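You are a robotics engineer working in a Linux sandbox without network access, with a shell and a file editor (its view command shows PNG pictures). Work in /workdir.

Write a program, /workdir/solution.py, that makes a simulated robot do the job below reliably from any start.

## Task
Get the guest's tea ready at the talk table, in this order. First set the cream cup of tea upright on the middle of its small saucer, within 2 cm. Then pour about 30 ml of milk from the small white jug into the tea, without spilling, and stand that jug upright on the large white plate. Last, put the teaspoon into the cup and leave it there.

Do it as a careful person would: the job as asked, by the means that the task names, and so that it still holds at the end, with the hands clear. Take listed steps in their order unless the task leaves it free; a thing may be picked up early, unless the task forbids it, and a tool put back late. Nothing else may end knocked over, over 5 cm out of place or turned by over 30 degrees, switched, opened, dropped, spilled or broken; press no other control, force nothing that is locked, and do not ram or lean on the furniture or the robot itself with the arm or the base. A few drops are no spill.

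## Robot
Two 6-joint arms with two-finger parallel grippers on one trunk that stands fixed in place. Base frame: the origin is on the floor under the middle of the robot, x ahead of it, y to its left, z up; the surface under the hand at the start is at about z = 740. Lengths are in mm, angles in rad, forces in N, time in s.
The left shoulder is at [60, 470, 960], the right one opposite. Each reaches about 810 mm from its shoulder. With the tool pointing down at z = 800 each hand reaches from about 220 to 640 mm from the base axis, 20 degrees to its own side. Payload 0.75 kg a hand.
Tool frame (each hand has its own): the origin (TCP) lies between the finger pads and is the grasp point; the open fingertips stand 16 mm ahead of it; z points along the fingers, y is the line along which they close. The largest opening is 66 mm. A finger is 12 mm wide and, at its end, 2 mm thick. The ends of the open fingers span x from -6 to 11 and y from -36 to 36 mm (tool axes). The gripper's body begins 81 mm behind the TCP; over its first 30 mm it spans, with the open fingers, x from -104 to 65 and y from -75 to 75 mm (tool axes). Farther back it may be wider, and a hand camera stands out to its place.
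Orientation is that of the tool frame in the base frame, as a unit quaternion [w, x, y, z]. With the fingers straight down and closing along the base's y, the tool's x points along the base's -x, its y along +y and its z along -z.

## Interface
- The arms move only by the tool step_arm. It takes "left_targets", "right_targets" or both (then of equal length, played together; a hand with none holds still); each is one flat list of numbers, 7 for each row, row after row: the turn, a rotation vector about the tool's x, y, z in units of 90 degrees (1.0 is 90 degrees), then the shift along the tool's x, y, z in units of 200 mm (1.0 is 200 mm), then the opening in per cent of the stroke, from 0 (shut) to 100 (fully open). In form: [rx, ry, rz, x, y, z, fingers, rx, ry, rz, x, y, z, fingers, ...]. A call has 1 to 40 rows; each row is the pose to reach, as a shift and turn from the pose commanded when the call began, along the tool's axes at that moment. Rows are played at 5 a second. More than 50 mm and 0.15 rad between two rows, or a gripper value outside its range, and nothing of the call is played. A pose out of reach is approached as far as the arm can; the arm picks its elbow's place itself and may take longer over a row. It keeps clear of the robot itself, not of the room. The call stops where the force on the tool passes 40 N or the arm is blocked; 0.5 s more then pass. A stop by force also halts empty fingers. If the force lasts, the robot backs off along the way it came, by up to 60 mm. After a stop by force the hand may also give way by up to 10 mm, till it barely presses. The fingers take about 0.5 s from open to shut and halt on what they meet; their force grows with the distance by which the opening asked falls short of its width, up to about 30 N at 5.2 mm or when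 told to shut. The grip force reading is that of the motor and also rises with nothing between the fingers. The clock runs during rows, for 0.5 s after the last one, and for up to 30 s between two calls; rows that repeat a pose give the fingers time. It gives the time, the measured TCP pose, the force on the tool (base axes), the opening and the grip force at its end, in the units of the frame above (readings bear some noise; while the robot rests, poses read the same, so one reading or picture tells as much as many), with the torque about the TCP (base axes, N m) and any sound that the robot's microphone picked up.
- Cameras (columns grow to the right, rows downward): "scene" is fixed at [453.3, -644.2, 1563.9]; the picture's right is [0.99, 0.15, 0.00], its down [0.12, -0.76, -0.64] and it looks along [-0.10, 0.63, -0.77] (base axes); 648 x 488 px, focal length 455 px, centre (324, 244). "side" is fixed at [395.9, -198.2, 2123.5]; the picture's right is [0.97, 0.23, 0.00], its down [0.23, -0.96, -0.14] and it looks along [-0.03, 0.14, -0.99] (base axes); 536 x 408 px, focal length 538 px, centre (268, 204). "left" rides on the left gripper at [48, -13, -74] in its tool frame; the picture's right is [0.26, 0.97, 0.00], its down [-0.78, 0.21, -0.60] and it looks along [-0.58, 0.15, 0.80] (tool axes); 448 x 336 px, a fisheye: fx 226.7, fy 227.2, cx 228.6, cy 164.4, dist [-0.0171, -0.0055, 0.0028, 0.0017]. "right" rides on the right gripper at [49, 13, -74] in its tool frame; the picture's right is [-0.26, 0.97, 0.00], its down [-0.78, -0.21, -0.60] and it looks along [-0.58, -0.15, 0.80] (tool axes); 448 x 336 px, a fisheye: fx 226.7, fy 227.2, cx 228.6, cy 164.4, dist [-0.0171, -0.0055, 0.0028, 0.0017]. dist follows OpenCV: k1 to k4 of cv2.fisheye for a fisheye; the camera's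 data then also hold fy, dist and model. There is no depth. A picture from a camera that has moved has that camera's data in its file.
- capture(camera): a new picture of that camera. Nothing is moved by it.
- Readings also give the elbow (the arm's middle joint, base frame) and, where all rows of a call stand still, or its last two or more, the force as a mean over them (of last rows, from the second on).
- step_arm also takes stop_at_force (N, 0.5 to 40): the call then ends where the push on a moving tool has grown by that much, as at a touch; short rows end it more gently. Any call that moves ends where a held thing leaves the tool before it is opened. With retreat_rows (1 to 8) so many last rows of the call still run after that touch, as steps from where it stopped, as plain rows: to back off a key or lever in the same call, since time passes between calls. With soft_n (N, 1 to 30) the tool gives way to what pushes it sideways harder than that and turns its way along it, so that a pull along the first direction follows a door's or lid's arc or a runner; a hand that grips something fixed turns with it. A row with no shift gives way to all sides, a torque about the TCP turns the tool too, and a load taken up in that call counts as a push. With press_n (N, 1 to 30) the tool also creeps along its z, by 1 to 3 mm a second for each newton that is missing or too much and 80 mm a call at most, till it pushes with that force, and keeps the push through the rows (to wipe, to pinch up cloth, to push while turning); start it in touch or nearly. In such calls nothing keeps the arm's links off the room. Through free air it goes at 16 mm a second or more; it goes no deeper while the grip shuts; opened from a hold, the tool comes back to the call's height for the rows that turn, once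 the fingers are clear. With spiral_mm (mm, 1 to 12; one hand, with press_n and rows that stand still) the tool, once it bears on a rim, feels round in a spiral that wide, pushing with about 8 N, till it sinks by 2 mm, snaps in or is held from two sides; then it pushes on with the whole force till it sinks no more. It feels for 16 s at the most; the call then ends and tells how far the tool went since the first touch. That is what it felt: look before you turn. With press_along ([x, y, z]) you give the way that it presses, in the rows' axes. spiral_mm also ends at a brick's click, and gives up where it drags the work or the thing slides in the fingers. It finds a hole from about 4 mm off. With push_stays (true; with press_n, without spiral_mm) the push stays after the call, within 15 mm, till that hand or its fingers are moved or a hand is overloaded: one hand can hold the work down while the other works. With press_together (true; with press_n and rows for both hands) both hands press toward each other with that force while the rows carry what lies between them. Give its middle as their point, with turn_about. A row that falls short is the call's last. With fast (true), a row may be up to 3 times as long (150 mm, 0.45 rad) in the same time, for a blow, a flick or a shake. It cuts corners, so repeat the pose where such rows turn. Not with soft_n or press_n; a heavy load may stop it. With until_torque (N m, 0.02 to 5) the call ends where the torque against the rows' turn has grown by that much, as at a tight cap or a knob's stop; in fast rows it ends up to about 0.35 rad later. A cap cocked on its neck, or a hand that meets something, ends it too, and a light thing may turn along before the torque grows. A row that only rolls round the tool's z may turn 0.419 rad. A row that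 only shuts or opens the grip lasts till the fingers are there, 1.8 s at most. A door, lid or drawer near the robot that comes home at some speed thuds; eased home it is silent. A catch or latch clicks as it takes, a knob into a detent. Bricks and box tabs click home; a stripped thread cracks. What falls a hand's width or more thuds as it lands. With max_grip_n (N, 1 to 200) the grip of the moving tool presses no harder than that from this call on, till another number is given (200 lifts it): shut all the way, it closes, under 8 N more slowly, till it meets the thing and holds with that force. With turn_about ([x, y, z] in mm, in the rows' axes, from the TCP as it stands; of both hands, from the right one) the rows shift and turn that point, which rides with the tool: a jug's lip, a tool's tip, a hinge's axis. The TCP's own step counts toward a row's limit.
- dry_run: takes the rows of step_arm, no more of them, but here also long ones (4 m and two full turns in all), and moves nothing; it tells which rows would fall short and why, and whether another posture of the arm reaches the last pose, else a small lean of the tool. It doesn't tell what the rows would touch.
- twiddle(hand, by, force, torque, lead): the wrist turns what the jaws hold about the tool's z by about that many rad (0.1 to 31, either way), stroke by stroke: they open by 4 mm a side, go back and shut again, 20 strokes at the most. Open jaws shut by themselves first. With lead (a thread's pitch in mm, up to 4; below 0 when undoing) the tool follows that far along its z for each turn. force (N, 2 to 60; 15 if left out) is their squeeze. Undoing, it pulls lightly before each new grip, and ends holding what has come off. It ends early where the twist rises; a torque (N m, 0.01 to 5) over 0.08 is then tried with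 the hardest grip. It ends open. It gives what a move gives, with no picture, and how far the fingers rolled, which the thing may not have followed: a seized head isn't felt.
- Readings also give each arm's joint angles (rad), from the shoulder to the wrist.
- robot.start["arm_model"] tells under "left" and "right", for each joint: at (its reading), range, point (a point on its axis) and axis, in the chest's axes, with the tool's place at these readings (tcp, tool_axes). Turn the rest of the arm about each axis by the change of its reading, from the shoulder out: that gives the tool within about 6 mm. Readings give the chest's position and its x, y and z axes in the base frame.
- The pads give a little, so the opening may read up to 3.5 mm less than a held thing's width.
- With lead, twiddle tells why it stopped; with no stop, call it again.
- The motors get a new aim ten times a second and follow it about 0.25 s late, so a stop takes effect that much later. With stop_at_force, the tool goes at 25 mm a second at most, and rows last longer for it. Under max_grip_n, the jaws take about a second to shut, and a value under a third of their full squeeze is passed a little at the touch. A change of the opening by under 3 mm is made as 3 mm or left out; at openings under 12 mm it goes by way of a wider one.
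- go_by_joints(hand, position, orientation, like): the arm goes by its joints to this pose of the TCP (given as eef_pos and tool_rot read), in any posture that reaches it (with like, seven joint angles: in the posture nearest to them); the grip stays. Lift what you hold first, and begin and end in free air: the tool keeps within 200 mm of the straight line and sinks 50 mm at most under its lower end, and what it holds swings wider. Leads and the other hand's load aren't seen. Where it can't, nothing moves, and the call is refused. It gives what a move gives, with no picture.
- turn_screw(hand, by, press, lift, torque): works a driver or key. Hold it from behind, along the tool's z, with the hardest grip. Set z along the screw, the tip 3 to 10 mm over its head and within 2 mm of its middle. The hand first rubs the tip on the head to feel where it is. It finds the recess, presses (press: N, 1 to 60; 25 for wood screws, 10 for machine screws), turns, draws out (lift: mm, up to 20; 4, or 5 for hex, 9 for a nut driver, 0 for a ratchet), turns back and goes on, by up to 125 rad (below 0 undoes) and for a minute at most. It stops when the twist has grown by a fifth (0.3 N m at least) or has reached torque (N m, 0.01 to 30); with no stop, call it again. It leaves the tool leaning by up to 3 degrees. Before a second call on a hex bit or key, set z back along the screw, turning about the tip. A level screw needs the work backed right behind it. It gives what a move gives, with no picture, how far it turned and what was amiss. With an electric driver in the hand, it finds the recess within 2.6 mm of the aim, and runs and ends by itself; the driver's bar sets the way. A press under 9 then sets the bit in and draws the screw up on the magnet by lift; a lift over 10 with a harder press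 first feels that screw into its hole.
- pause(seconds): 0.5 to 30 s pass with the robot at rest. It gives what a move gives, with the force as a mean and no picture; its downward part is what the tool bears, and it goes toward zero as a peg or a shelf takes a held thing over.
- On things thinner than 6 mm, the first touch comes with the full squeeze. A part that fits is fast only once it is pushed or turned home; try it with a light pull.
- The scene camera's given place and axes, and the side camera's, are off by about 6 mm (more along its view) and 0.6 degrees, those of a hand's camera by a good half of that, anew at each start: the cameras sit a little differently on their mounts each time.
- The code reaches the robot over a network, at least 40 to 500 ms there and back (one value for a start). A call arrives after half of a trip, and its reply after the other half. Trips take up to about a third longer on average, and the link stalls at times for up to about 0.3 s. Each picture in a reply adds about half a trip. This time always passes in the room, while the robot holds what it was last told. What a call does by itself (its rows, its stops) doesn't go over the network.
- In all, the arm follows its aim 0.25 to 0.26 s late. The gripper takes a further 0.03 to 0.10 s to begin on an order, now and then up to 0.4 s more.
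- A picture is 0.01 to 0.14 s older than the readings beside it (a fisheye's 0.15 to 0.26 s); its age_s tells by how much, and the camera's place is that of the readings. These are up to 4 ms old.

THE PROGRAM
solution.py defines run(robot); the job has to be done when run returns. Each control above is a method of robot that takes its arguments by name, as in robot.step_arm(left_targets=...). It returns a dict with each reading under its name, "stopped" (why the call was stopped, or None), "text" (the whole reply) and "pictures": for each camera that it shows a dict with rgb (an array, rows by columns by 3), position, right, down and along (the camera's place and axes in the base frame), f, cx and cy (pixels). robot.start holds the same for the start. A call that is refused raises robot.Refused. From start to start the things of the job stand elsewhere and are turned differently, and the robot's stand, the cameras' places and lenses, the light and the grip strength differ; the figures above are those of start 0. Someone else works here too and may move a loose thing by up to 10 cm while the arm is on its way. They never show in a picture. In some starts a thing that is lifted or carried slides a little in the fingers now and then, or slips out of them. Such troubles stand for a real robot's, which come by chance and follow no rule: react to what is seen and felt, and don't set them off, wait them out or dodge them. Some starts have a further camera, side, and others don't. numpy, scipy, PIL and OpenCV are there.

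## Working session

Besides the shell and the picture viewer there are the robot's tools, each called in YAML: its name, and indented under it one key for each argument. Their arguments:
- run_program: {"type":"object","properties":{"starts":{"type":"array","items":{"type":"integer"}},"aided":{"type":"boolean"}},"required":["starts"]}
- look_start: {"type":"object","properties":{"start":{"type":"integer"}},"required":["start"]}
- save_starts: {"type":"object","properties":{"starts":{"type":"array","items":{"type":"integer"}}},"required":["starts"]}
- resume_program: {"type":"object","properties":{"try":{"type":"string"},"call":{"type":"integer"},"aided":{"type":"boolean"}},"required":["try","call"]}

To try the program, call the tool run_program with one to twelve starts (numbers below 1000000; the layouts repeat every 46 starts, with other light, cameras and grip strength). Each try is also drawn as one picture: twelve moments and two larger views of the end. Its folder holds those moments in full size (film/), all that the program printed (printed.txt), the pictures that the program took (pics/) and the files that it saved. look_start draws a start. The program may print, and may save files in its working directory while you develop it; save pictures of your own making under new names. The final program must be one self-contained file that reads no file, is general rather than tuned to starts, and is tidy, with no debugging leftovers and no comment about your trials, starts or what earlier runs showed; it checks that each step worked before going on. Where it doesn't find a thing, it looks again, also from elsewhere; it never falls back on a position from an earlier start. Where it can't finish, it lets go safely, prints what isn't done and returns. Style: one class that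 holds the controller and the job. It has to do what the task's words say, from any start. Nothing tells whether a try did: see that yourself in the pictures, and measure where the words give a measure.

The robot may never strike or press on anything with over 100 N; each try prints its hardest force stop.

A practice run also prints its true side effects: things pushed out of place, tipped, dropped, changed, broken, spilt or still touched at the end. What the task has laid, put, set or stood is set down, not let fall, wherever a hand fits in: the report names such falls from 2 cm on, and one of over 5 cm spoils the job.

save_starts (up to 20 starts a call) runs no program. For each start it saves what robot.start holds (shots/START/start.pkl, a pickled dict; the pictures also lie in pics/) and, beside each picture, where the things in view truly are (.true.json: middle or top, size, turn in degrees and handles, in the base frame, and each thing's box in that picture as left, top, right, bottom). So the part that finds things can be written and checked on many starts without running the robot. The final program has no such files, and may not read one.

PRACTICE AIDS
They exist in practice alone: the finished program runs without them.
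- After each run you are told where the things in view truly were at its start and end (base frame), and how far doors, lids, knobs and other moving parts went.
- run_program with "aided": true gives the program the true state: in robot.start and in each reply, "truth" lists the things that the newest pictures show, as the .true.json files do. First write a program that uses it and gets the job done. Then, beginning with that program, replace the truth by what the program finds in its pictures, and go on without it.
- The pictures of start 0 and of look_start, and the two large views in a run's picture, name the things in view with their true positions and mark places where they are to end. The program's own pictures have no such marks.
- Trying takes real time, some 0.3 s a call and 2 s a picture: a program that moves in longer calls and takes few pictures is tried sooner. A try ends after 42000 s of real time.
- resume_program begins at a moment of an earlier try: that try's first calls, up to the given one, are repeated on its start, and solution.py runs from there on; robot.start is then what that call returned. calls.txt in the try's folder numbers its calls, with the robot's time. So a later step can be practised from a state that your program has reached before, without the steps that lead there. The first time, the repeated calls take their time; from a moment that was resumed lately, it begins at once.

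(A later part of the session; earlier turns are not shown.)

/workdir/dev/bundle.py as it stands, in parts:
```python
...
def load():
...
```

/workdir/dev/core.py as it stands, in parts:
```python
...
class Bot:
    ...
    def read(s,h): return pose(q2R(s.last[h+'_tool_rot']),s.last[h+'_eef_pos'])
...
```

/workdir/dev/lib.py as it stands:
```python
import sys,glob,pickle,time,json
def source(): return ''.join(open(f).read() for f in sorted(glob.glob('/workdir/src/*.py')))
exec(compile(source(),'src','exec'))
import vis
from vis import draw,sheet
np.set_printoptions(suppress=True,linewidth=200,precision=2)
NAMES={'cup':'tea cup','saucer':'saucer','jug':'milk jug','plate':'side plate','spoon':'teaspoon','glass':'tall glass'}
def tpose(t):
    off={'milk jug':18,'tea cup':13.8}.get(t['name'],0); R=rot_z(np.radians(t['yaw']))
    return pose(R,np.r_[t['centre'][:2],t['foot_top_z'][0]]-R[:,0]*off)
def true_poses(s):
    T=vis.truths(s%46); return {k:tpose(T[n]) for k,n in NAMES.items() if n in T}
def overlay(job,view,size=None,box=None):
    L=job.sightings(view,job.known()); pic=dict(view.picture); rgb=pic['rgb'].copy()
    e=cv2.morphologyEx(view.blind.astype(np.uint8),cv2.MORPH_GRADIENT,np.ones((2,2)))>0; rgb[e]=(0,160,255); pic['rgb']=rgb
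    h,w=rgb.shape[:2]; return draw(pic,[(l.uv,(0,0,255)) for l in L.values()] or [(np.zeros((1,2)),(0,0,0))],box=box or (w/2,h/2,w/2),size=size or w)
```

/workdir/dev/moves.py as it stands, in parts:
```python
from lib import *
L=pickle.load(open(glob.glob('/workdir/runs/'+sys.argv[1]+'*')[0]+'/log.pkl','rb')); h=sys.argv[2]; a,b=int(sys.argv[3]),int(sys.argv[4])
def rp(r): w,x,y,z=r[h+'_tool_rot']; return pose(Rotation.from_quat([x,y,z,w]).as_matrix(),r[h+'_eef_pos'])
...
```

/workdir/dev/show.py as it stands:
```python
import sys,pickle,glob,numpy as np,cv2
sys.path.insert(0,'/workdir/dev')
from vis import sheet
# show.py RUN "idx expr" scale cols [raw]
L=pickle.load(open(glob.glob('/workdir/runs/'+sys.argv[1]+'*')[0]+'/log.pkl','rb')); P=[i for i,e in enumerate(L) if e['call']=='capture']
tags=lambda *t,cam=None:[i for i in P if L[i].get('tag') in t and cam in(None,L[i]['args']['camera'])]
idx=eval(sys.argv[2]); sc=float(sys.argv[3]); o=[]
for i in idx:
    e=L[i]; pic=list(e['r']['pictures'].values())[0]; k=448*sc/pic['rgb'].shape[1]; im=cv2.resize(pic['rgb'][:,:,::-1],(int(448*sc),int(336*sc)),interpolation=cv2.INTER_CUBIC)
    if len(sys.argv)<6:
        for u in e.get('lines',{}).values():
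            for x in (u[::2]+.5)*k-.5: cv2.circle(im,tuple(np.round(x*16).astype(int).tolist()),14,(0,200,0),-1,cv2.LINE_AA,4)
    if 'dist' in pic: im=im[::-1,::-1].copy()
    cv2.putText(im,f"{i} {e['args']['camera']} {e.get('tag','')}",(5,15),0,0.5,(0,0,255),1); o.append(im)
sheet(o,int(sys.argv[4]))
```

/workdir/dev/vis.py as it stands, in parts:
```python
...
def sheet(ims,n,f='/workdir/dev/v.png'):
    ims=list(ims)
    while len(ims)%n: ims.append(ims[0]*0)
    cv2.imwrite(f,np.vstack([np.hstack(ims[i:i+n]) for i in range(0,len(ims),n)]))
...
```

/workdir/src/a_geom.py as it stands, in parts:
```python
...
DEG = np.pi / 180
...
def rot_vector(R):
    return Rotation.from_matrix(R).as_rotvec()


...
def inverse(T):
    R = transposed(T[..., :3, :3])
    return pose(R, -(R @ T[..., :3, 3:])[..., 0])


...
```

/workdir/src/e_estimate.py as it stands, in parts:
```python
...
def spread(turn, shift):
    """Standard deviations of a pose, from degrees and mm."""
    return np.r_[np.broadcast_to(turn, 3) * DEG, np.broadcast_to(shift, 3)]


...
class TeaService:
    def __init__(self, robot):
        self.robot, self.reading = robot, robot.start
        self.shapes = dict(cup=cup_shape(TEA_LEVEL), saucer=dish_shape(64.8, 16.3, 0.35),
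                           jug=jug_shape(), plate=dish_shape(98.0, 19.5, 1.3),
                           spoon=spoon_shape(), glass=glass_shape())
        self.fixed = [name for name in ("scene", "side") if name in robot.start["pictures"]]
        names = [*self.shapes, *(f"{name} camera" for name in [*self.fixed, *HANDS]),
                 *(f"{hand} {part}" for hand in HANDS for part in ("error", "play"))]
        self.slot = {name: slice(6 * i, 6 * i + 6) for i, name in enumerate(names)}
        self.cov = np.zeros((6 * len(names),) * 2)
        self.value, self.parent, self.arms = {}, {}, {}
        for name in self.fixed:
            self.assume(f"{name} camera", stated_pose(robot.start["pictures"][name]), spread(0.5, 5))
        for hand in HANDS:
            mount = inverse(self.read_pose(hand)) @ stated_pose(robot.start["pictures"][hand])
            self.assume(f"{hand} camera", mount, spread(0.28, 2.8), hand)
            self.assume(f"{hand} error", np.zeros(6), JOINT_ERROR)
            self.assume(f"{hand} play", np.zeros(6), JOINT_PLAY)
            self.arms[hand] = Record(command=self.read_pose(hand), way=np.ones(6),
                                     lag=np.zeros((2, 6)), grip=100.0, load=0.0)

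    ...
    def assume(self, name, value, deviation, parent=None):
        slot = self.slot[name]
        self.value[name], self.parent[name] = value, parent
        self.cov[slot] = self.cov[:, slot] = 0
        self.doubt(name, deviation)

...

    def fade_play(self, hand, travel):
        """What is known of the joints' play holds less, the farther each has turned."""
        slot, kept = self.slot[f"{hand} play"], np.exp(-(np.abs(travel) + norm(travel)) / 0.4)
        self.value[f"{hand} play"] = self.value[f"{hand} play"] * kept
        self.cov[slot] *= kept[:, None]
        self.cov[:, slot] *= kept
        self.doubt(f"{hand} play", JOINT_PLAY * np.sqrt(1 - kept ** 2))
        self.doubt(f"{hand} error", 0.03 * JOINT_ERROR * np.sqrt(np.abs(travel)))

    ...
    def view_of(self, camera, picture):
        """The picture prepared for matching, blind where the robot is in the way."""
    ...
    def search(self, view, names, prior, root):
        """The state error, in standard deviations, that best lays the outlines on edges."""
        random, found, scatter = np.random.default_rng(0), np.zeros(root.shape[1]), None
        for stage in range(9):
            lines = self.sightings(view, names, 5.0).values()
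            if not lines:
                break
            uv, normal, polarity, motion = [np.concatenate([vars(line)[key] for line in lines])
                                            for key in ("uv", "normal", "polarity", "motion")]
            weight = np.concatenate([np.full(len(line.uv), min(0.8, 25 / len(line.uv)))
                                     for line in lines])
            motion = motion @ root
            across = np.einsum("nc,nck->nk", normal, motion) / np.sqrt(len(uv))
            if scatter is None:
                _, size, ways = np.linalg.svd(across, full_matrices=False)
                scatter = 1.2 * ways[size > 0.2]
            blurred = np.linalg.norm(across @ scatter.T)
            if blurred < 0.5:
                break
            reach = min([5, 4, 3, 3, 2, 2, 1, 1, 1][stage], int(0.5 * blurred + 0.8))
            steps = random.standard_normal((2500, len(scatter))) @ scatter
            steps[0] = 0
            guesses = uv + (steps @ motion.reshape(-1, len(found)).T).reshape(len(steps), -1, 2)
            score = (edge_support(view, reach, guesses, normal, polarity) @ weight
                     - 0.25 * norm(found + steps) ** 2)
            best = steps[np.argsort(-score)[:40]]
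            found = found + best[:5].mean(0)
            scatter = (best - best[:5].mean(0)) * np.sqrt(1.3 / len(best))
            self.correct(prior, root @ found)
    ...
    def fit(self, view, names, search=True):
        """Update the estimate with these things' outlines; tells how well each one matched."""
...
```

run_program:
  starts: [0]
  aided: true

```text
start 0: the program ran to its end; ended at 217 s after 103 calls; force stops 0; side effects: none; picture: runs/011_start0/film.png
truly, at the start (base frame, mm): tea cup middle [474.0, 136.0, 777.0], turned -90.0 degrees; saucer middle [475.0, -15.0, 751.0], turned 10.0 degrees; milk jug middle [550.0, -186.0, 790.0], turned 90.0 degrees; side plate middle [303.0, -314.0, 750.0], turned -90.0 degrees; teaspoon middle [254.0, -26.0, 747.0], turned 145.0 degrees; mist colour leaf middle [450.0, 328.0, 742.0], turned to 0.0 degrees (shut 0.0, open 360.0); dove colour leaf middle [436.0, 338.0, 742.0], turned to 0.0 degrees (shut 0.0, open 360.0); salt colour leaf middle [466.0, 323.0, 742.0], turned to 0.0 degrees (shut 0.0, open 360.0); paper colour leaf middle [424.0, 351.0, 743.0], turned to 0.0 degrees (shut 0.0, open 360.0); cloud colour leaf middle [484.0, 322.0, 741.0], turned to 0.0 degrees (shut 0.0, open 360.0); cool whites fan deck cover middle [417.0, 368.0, 743.0], turned to 0.0 degrees (shut 0.0, open 360.0); cool whites fan deck middle [417.0, 368.0, 743.0], turned -165.0 degrees; frost colour leaf middle [500.0, 326.0, 741.0], turned to -0.0 degrees (shut 0.0, open 360.0); tall glass middle [646.0, -136.0, 815.0], turned -90.0 degrees; snow colour leaf middle [515.0, 335.0, 741.0], turned to -0.0 degrees (shut 0.0, open 360.0); salt colour leaf middle [307.0, 414.0, 747.0], turned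 to 0.0 degrees (shut 0.0, open 360.0)
truly, at the end (base frame, mm): tea cup middle [483.0, -24.0, 782.0], turned -60.0 degrees; saucer middle [475.0, -15.0, 751.0], turned 10.0 degrees; milk jug middle [307.0, -301.0, 796.0], turned 80.0 degrees; side plate middle [303.0, -314.0, 750.0], turned -90.0 degrees; teaspoon middle [254.0, -26.0, 747.0], turned 145.0 degrees; cloud colour leaf middle [484.0, 322.0, 741.0], turned to 0.0 degrees (shut 0.0, open 360.0); frost colour leaf middle [500.0, 326.0, 741.0], turned to -0.0 degrees (shut 0.0, open 360.0); salt colour leaf middle [466.0, 323.0, 742.0], turned to 0.0 degrees (shut 0.0, open 360.0); snow colour leaf middle [515.0, 335.0, 741.0], turned to -0.0 degrees (shut 0.0, open 360.0); mist colour leaf middle [450.0, 328.0, 742.0], turned to 0.0 degrees (shut 0.0, open 360.0); dove colour leaf middle [436.0, 338.0, 742.0], turned to 0.0 degrees (shut 0.0, open 360.0); paper colour leaf middle [424.0, 351.0, 743.0], turned to 0.0 degrees (shut 0.0, open 360.0); cool whites fan deck cover middle [417.0, 368.0, 743.0], turned to 0.0 degrees (shut 0.0, open 360.0); tall glass middle [646.0, -136.0, 815.0], turned -90.0 degrees; flyer middle [273.0, -563.0, 760.0], its own corners [[222.0, -457.0, 760.0], [219.0, -667.0, 760.0], [324.0, -669.0, 760.0], [327.0, -459.0, 760.0]], 100% lying open; flyer middle [285.0, -566.0, 760.0], its own corners [[230.0, -462.0, 760.0], [235.0, -672.0, 760.0], [340.0, -670.0, 760.0], [335.0, -460.0, 760.0]], 100% lying open
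truly, parts that move: mist colour leaf turns from 0 (shut) to 360 (open) degrees: 0 at the start, 0 to 0 on the way, 0 at the end; dove colour leaf turns from 0 (shut) to 360 (open) degrees: 0 at the start, 0 to 0 on the way, 0 at the end; salt colour leaf turns from 0 (shut) to 360 (open) degrees: 0 at the start, 0 to 0 on the way, 0 at the end; paper colour leaf turns from 0 (shut) to 360 (open) degrees: 0 at the start, 0 to 0 on the way, 0 at the end; cloud colour leaf turns from 0 (shut) to 360 (open) degrees: 0 at the start, 0 to 0 on the way, 0 at the end; cool whites fan deck cover turns from 0 (shut) to 360 (open) degrees: 0 at the start, 0 to 0 on the way, 0 at the end; frost colour leaf turns from 0 (shut) to 360 (open) degrees: -0 at the start, -0 to -0 on the way, -0 at the end; snow colour leaf turns from 0 (shut) to 360 (open) degrees: -0 at the start, -0 to -0 on the way, -0 at the end
cup travel True
err [-0.1 -0.1 -0.   0.1 -0.2 -0.2]
w 6.2 29.9 cup [474.0, 137.0, 777.0] yaw -92.0 tilt 1 z [740.0, 815.0]
22 left up cup57 sau81
cup [478.0, 137.0, 789.0] yaw -93.0 tilt 5 z [747.0, 831.0] est tilt 4.140616768151819
carry True
25 left over cup61 sau25 pla80
cup [483.0, -28.0, 807.0] yaw -61.0 tilt 0 z [770.0, 844.0]
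cup [483.0, -25.0, 782.0] yaw -60.0 tilt 1 z [744.0, 819.0] [474.6 -13.2 744.5]
cup [483.0, -24.0, 782.0] yaw -60.0 tilt 0 z [745.0, 818.0] [475.1 -12.3 744.8]
cup [483.0, -24.0, 782.0] yaw -60.0 tilt 0 z [745.0, 818.0] [474.6 -12.7 744.9]
vantage True
36 left tea cup71 sau61 jug56 pla83 spo53 gla33
jug travel True
err [ 0.2  0.9  0.   0.2  0.4 -0. ]
w 11.8 30.3 jug [550.0, -187.0, 791.0] yaw 95.0 tilt 2 z [739.0, 843.0]
51 right up jug8 gla40
jug [548.0, -183.0, 800.0] yaw 98.0 tilt 11 z [738.0, 862.0] est tilt 0.7226002240380486
20 30 19.5; 30 40 29.6; 36 46 44.5; 40 42 40.4; 42 43 41.5; 44 46 43.7; 46 48 46.4; 48 49 47.4; 50 52 49.9; 52 54 51.7; 54 56 54.1; 56 58 55.8; 58 60 57.9; {'name': 'milk jug', 'centre': [406.0, 45.0, 862.0], 'size': [115.0, 75.0, 100.0], 'yaw': 155.0, 'tilt': 60, 'foot_top_z': [782.0, 943.0], 'handles': [[389.0, 48.0, 914.0]]} {'name': 'tea cup', 'centre': [483.0, -24.0, 782.0], 'size': [117.0, 87.0, 73.0], 'yaw': -60.0, 'tilt': 0, 'foot_top_z': [745.0, 818.0]}
90 right after jug44
carry True
94 right over cup62 sau47 jug51 pla53
jug [308.0, -296.0, 825.0] yaw 80.0 tilt 1 z [774.0, 876.0]
jug [308.0, -301.0, 797.0] yaw 80.0 tilt 0 z [746.0, 847.0] [ 303.1 -318.2  745.6]
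jug [307.0, -301.0, 796.0] yaw 80.0 tilt 0 z [746.0, 846.0] [ 303.3 -318.1  745.2]
jug [307.0, -301.0, 796.0] yaw 80.0 tilt 0 z [746.0, 846.0] [ 304.7 -318.5  745.5]
```

```bash
cd /workdir && python3 dev/show.py 011 "tags('tea','pour','after',cam='left')" 0.9 4 raw && cp dev/v.png dev/v1.png && python3 dev/show.py 011 "[i for i in P if 37<i<53]+tags('pour','after',cam='right')+tags('pour',cam='scene')+P[-4:-2]" 0.9 4
```

```text
(no output)
```

View /workdir/dev/v1.png

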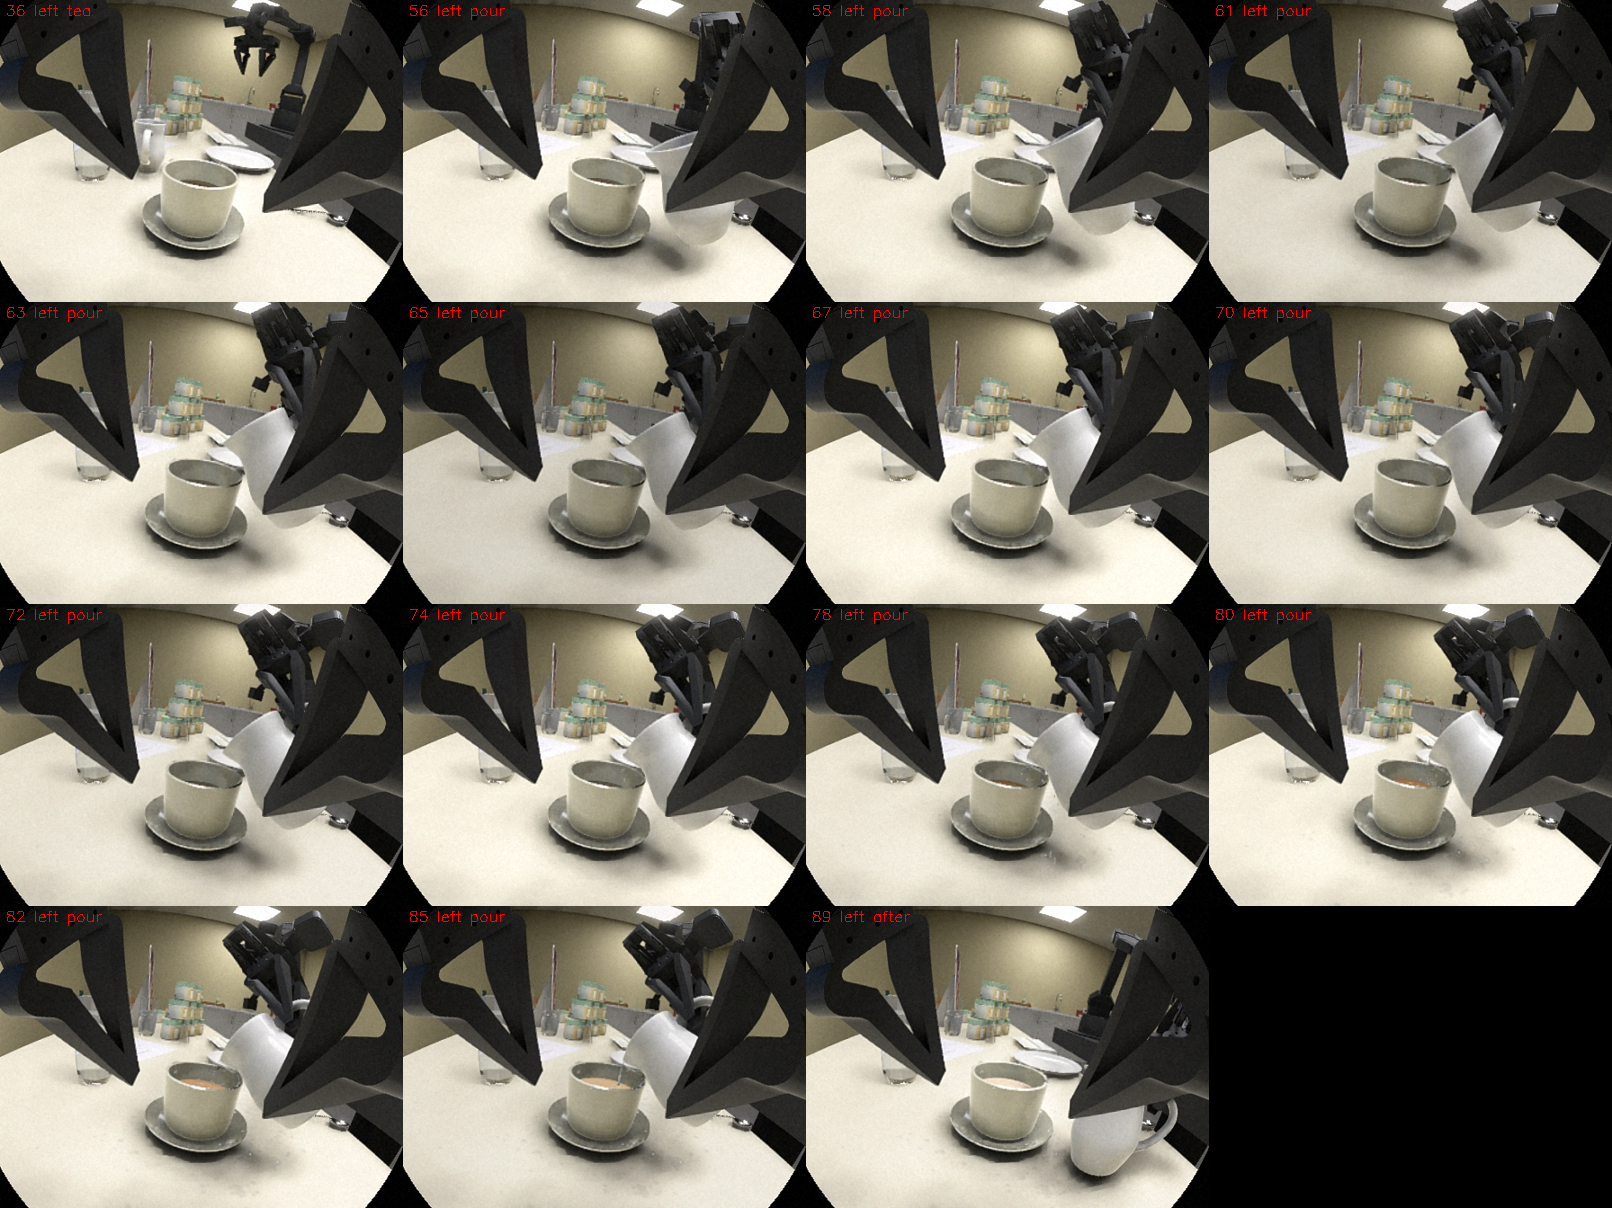

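View /workdir/dev/v.png

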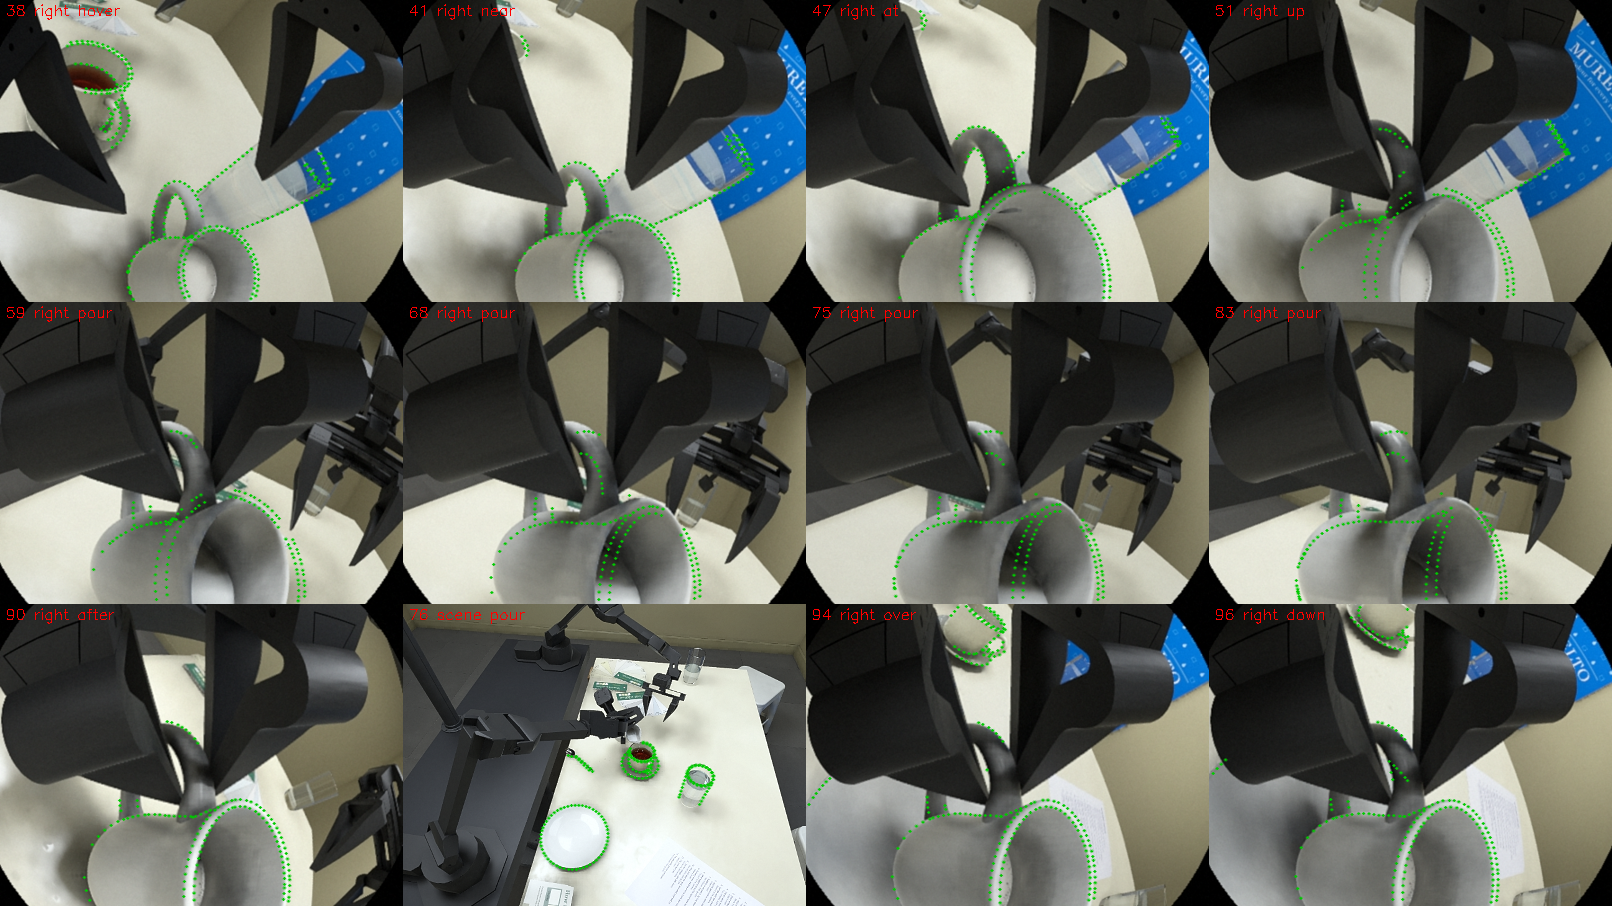

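```bash
cd /workdir && cat > dev/crop.py <<'EOF'
import sys,pickle,glob,numpy as np,cv2
sys.path.insert(0,'/workdir/dev')
from vis import sheet
# crop.py RUN idx u v half size cols  (u,v in the upright display)
L=pickle.load(open(glob.glob('/workdir/runs/'+sys.argv[1]+'*')[0]+'/log.pkl','rb')); P=[i for i,e in enumerate(L) if e['call']=='capture']
tags=lambda *t,cam=None:[i for i in P if L[i].get('tag') in t and cam in(None,L[i]['args']['camera'])]
u,v,h,S,c=map(int,sys.argv[3:8]); o=[]
for i in eval(sys.argv[2]):
    pic=list(L[i]['r']['pictures'].values())[0]; im=pic['rgb'][:,:,::-1]
    if 'dist' in pic: im=im[::-1,::-1]
    im=cv2.resize(im[max(v-h,0):v+h,max(u-h,0):u+h].copy(),(S,S),interpolation=cv2.INTER_CUBIC); cv2.putText(im,str(i),(5,15),0,.5,(0,0,255),1); o.append(im)
sheet(o,c)
EOF
python3 dev/crop.py 011 "[36,72,74,78,80,82,85,89]" 250 215 85 400 4; python3 - <<'EOF'
import pickle
L=pickle.load(open('/workdir/runs/011_start0/log.pkl','rb'))
for i in range(70,90):
    e=L[i]; print(i,e['call'],len(e['args'].get('right_targets',[]))//7,e['r'].get('time_s'),[ (t['tilt'],t['centre']) for t in e['r'].get('truth',[]) if t['name']=='milk jug'], e['r'].get('right_contact_force'), e['r'].get('right_grip_width'))
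print(L[84]['r']['text'][:1500]); print(L[85]['r']['text'][:600]); print(L[85]['r'].keys(), L[85]['r']['pictures']['left'].keys())
EOF
```

```text
70 capture 0 None [(48, [403.0, 46.0, 855.0])] None None
71 step_arm 9 149.2 [(49, [402.0, 48.0, 858.0])] [-6.5, -4.6, 0.2] 10.9
72 capture 0 None [(49, [402.0, 48.0, 858.0])] None None
73 step_arm 9 152.1 [(52, [404.0, 47.0, 856.0])] [3.2, 4.8, 0.1] 10.9
74 capture 0 None [(52, [404.0, 47.0, 856.0])] None None
75 capture 0 None [(52, [404.0, 47.0, 856.0])] None None
76 capture 0 None [(52, [404.0, 46.0, 855.0])] None None
77 step_arm 8 156.0 [(54, [404.0, 46.0, 857.0])] [1.1, 0.5, -1.4] 10.9
78 capture 0 None [(54, [404.0, 46.0, 857.0])] None None
79 step_arm 8 158.7 [(56, [405.0, 45.0, 860.0])] [2.5, 3.3, 0.1] 10.9
80 capture 0 None [(56, [405.0, 45.0, 860.0])] None None
81 step_arm 8 161.4 [(58, [405.0, 45.0, 860.0])] [1.4, 2.0, -0.2] 10.9
82 capture 0 None [(58, [405.0, 45.0, 860.0])] None None
83 capture 0 None [(58, [405.0, 45.0, 859.0])] None None
84 step_arm 7 164.7 [(60, [406.0, 45.0, 863.0])] [2.7, 3.1, 0.4] 10.8
85 capture 0 None [(60, [406.0, 45.0, 862.0])] None None
86 step_arm 28 171.4 [(37, [398.0, 47.0, 848.0])] [2.0, 2.3, -11.4] 10.8
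87 step_arm 28 177.7 [(25, [390.0, 54.0, 840.0])] [-8.1, -17.8, -1.7] 10.8
88 step_arm 28 183.9 [(6, [369.0, 76.0, 804.0])] [-4.8, -19.0, 3.2] 10.8
89 capture 0 None [(6, [369.0, 76.0, 804.0])] None None
time_s: 164.7
left_eef_pos: [509.2, 119.6, 865.3]
left_tool_rot: [0.197, 0.78, 0.536, -0.254]
left_contact_force: [-0.6, 0.5, 0.7]
left_mean force: [-0.88, 0.39, 0.12]
left_ft_torque: [0.01, -0.01, 0.03]
left_grip_width: 65.8
left_finger_force: 0.0
left_joint angles: [0.45, 0.803, 0.0, 1.114, 0.696, 1.211, -1.737]
left_elbow: [291.9, 357.8, 1125.1]
right_eef_pos: [422.5, 25.5, 912.9]
right_tool_rot: [-0.441, 0.694, -0.522, -0.227]
right_contact_force: [2.7, 3.1, 0.4]
right_mean force: [2.46, 4.12, 1.02]
right_ft_torque: [-0.2, -0.19, -0.23]
right_grip_width: 10.8
right_finger_force: 30.3
right_joint angles: [0.773, 0.583, 0.0, 1.564, 1.477, 0.532, -2.267]
right_elbow: [213.9, -320.1, 1178.0]
right joints allow a turn about the tool's z of: [5.236, -0.698]
chest position: [0.0, 0.0, 959.9]
chest axes: [[1.0, 0.0, 0.0], [0.0, 1.0, 0.0], [0.0, 0.0, 1.0]]
taken
dict_keys(['stopped', 'text', 'taken', 'truth', 'pictures']) dict_keys(['position', 'right', 'down', 'along', 'f', 'cx', 'cy', 'fy', 'dist', 'model', 'age_s', 'rgb'])
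```

View /workdir/dev/v.png

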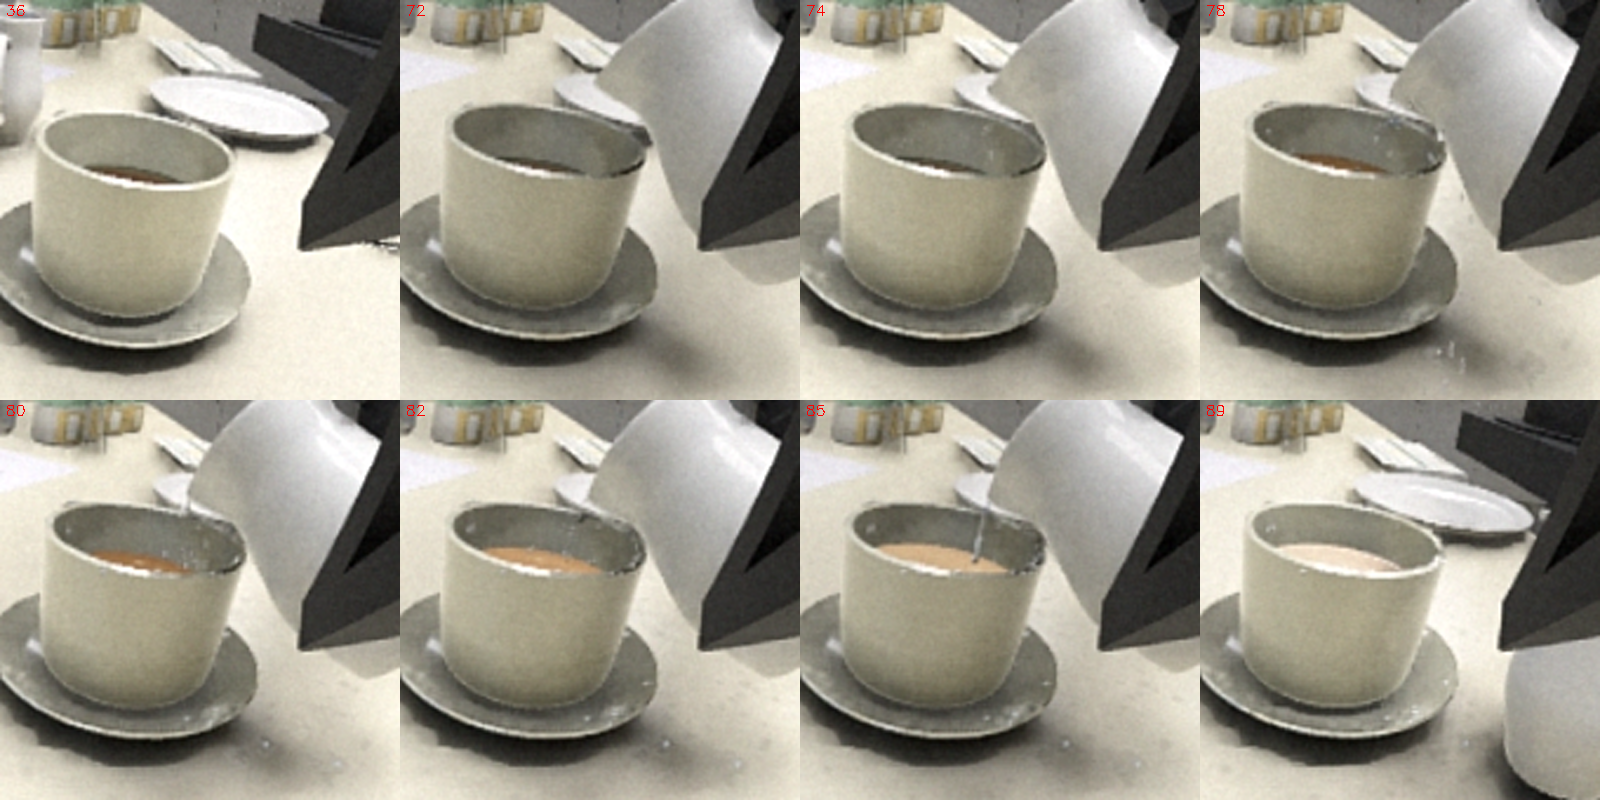

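```bash
cd /workdir
python3 - <<'EOF'
p='/workdir/src/e_estimate.py'; s=open(p).read()
s=s.replace('''    def fade_play(''','''    def doubt_grip(self, name, turn, shift):
        """A held thing may have swung about the pads and slid between them."""
        lever = np.eye(6)
        lever[3:, :3] = np.cross(np.eye(3), self.value[name][:3, 3]).T
        lever = lever * spread([turn, 1.3 * turn, turn], [shift, 0.4 * shift, shift])
        self.cov[self.slot[name], self.slot[name]] += lever @ lever.T

    def belief(self):
        return dict(self.value), dict(self.parent), self.cov.copy()

    def believe(self, belief):
        self.value, self.parent, self.cov = dict(belief[0]), dict(belief[1]), belief[2].copy()

    def fade_play(''')
s=s.replace('''        random, found, scatter = np.random.default_rng(0), np.zeros(root.shape[1]), None
''','''        found, scatter = np.zeros(root.shape[1]), None
''').replace("steps = random.standard_normal","steps = self.random.standard_normal")
s=s.replace('''        self.robot, self.reading = robot, robot.start
''','''        self.robot, self.reading, self.random = robot, robot.start, np.random.default_rng(0)
''')
open(p,'w').write(s)
EOF
cat > dev/u7.py <<'EOF'
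from lib import *
L=pickle.load(open('/workdir/runs/011_start0/log.pkl','rb')); h='right'
def setup(i):
    j=TeaService(Record(start=L[0]['r'])); j.reading=[e['r'] for e in L[:i] if 'time_s' in e['r']][-1]; e=L[47]
    j.assume('right camera',inverse(e['poses'][h])@e['eye'],spread(.05,.3),h); j.assume('jug',inverse(e['poses'][h])@e['poses']['jug'],spread(.1,.3),h)
    return j,j.view_of(h,L[i]['r']['pictures'][h])
o=[]
for i in(51,59,68,75,83,90,94):
    j,v=setup(i); b=j.belief(); s=f'{i}'
    for turn,shift in((4,1.5),(7,2),(10,4)):
        r=[]; t=time.time()
        for k in range(8):
            j.believe(b); j.doubt_grip('jug',turn,shift); r.append((j.fit(v,['jug']).get('jug',0),j.belief()))
        s+=' | '+' '.join(f'{100*m:2.0f}' for m,_ in r)
        if turn==7: best=max(r,key=lambda x:x[0])[1]
    j.believe(best); d=j.value['jug']@inverse(b[0]['jug']); print(s,f'{(time.time()-t)/8:.2f}s',rot_vector(d[:3,:3])/DEG,d[:3,3]); o.append(overlay(j,v,400))
sheet(o,4)
EOF
cd dev; export OMP_NUM_THREADS=1; python3 u7.py
```

```text
51 | 42 42 42 42 44 42 42 41 | 45 45 45 45 45 45 46 45 | 47 47 48 47 47 47 46 47 0.06s [ -4.77 -12.82  -1.89] [ 2.34 -0.93 -1.13]
59 | 17 17 17 17 17 17 17 17 | 42 17 17 41 17 42 17 42 | 43 42 42 42 42 43 43 42 0.06s [ -4.93 -13.79  -2.07] [ 2.03 -1.16 -0.71]
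68 | 12 12 12 12 12 12 12 12 | 12 42 12 12 42 12 12 41 | 41 12 41 41 41 42 42 42 0.06s [ -4.93 -13.92  -2.12] [ 2.15 -0.98 -0.83]
75 | 39 14 14 40 14 40 14 14 | 41 41 41 41 42 42 14 41 | 40 40 42 42 41 41 41 40 0.06s [ -5.26 -13.53  -2.04] [ 2.02 -1.03 -0.67]
83 | 43 43 41 41 41 43 44 44 | 46 47 46 47 47 47 47 45 | 49 49 49 49 48 50 50 50 0.06s [ -5.53 -13.72  -2.11] [ 2.12 -0.97 -0.83]
90 |  7 54 53  7 54 54  7  7 | 56 56 56 56 56 56 56 56 | 56 56 57 57 57 56 55 57 0.06s [ -5.69 -14.08  -1.81] [ 2.65 -1.03 -0.88]
94 | 54 53 53 53 54 54 54 54 | 55 53 54 55 54 55 56 56 | 56 56 56 56 51 52 56 56 0.06s [ -5.63 -13.68  -1.9 ] [ 2.68 -1.08 -0.75]
```

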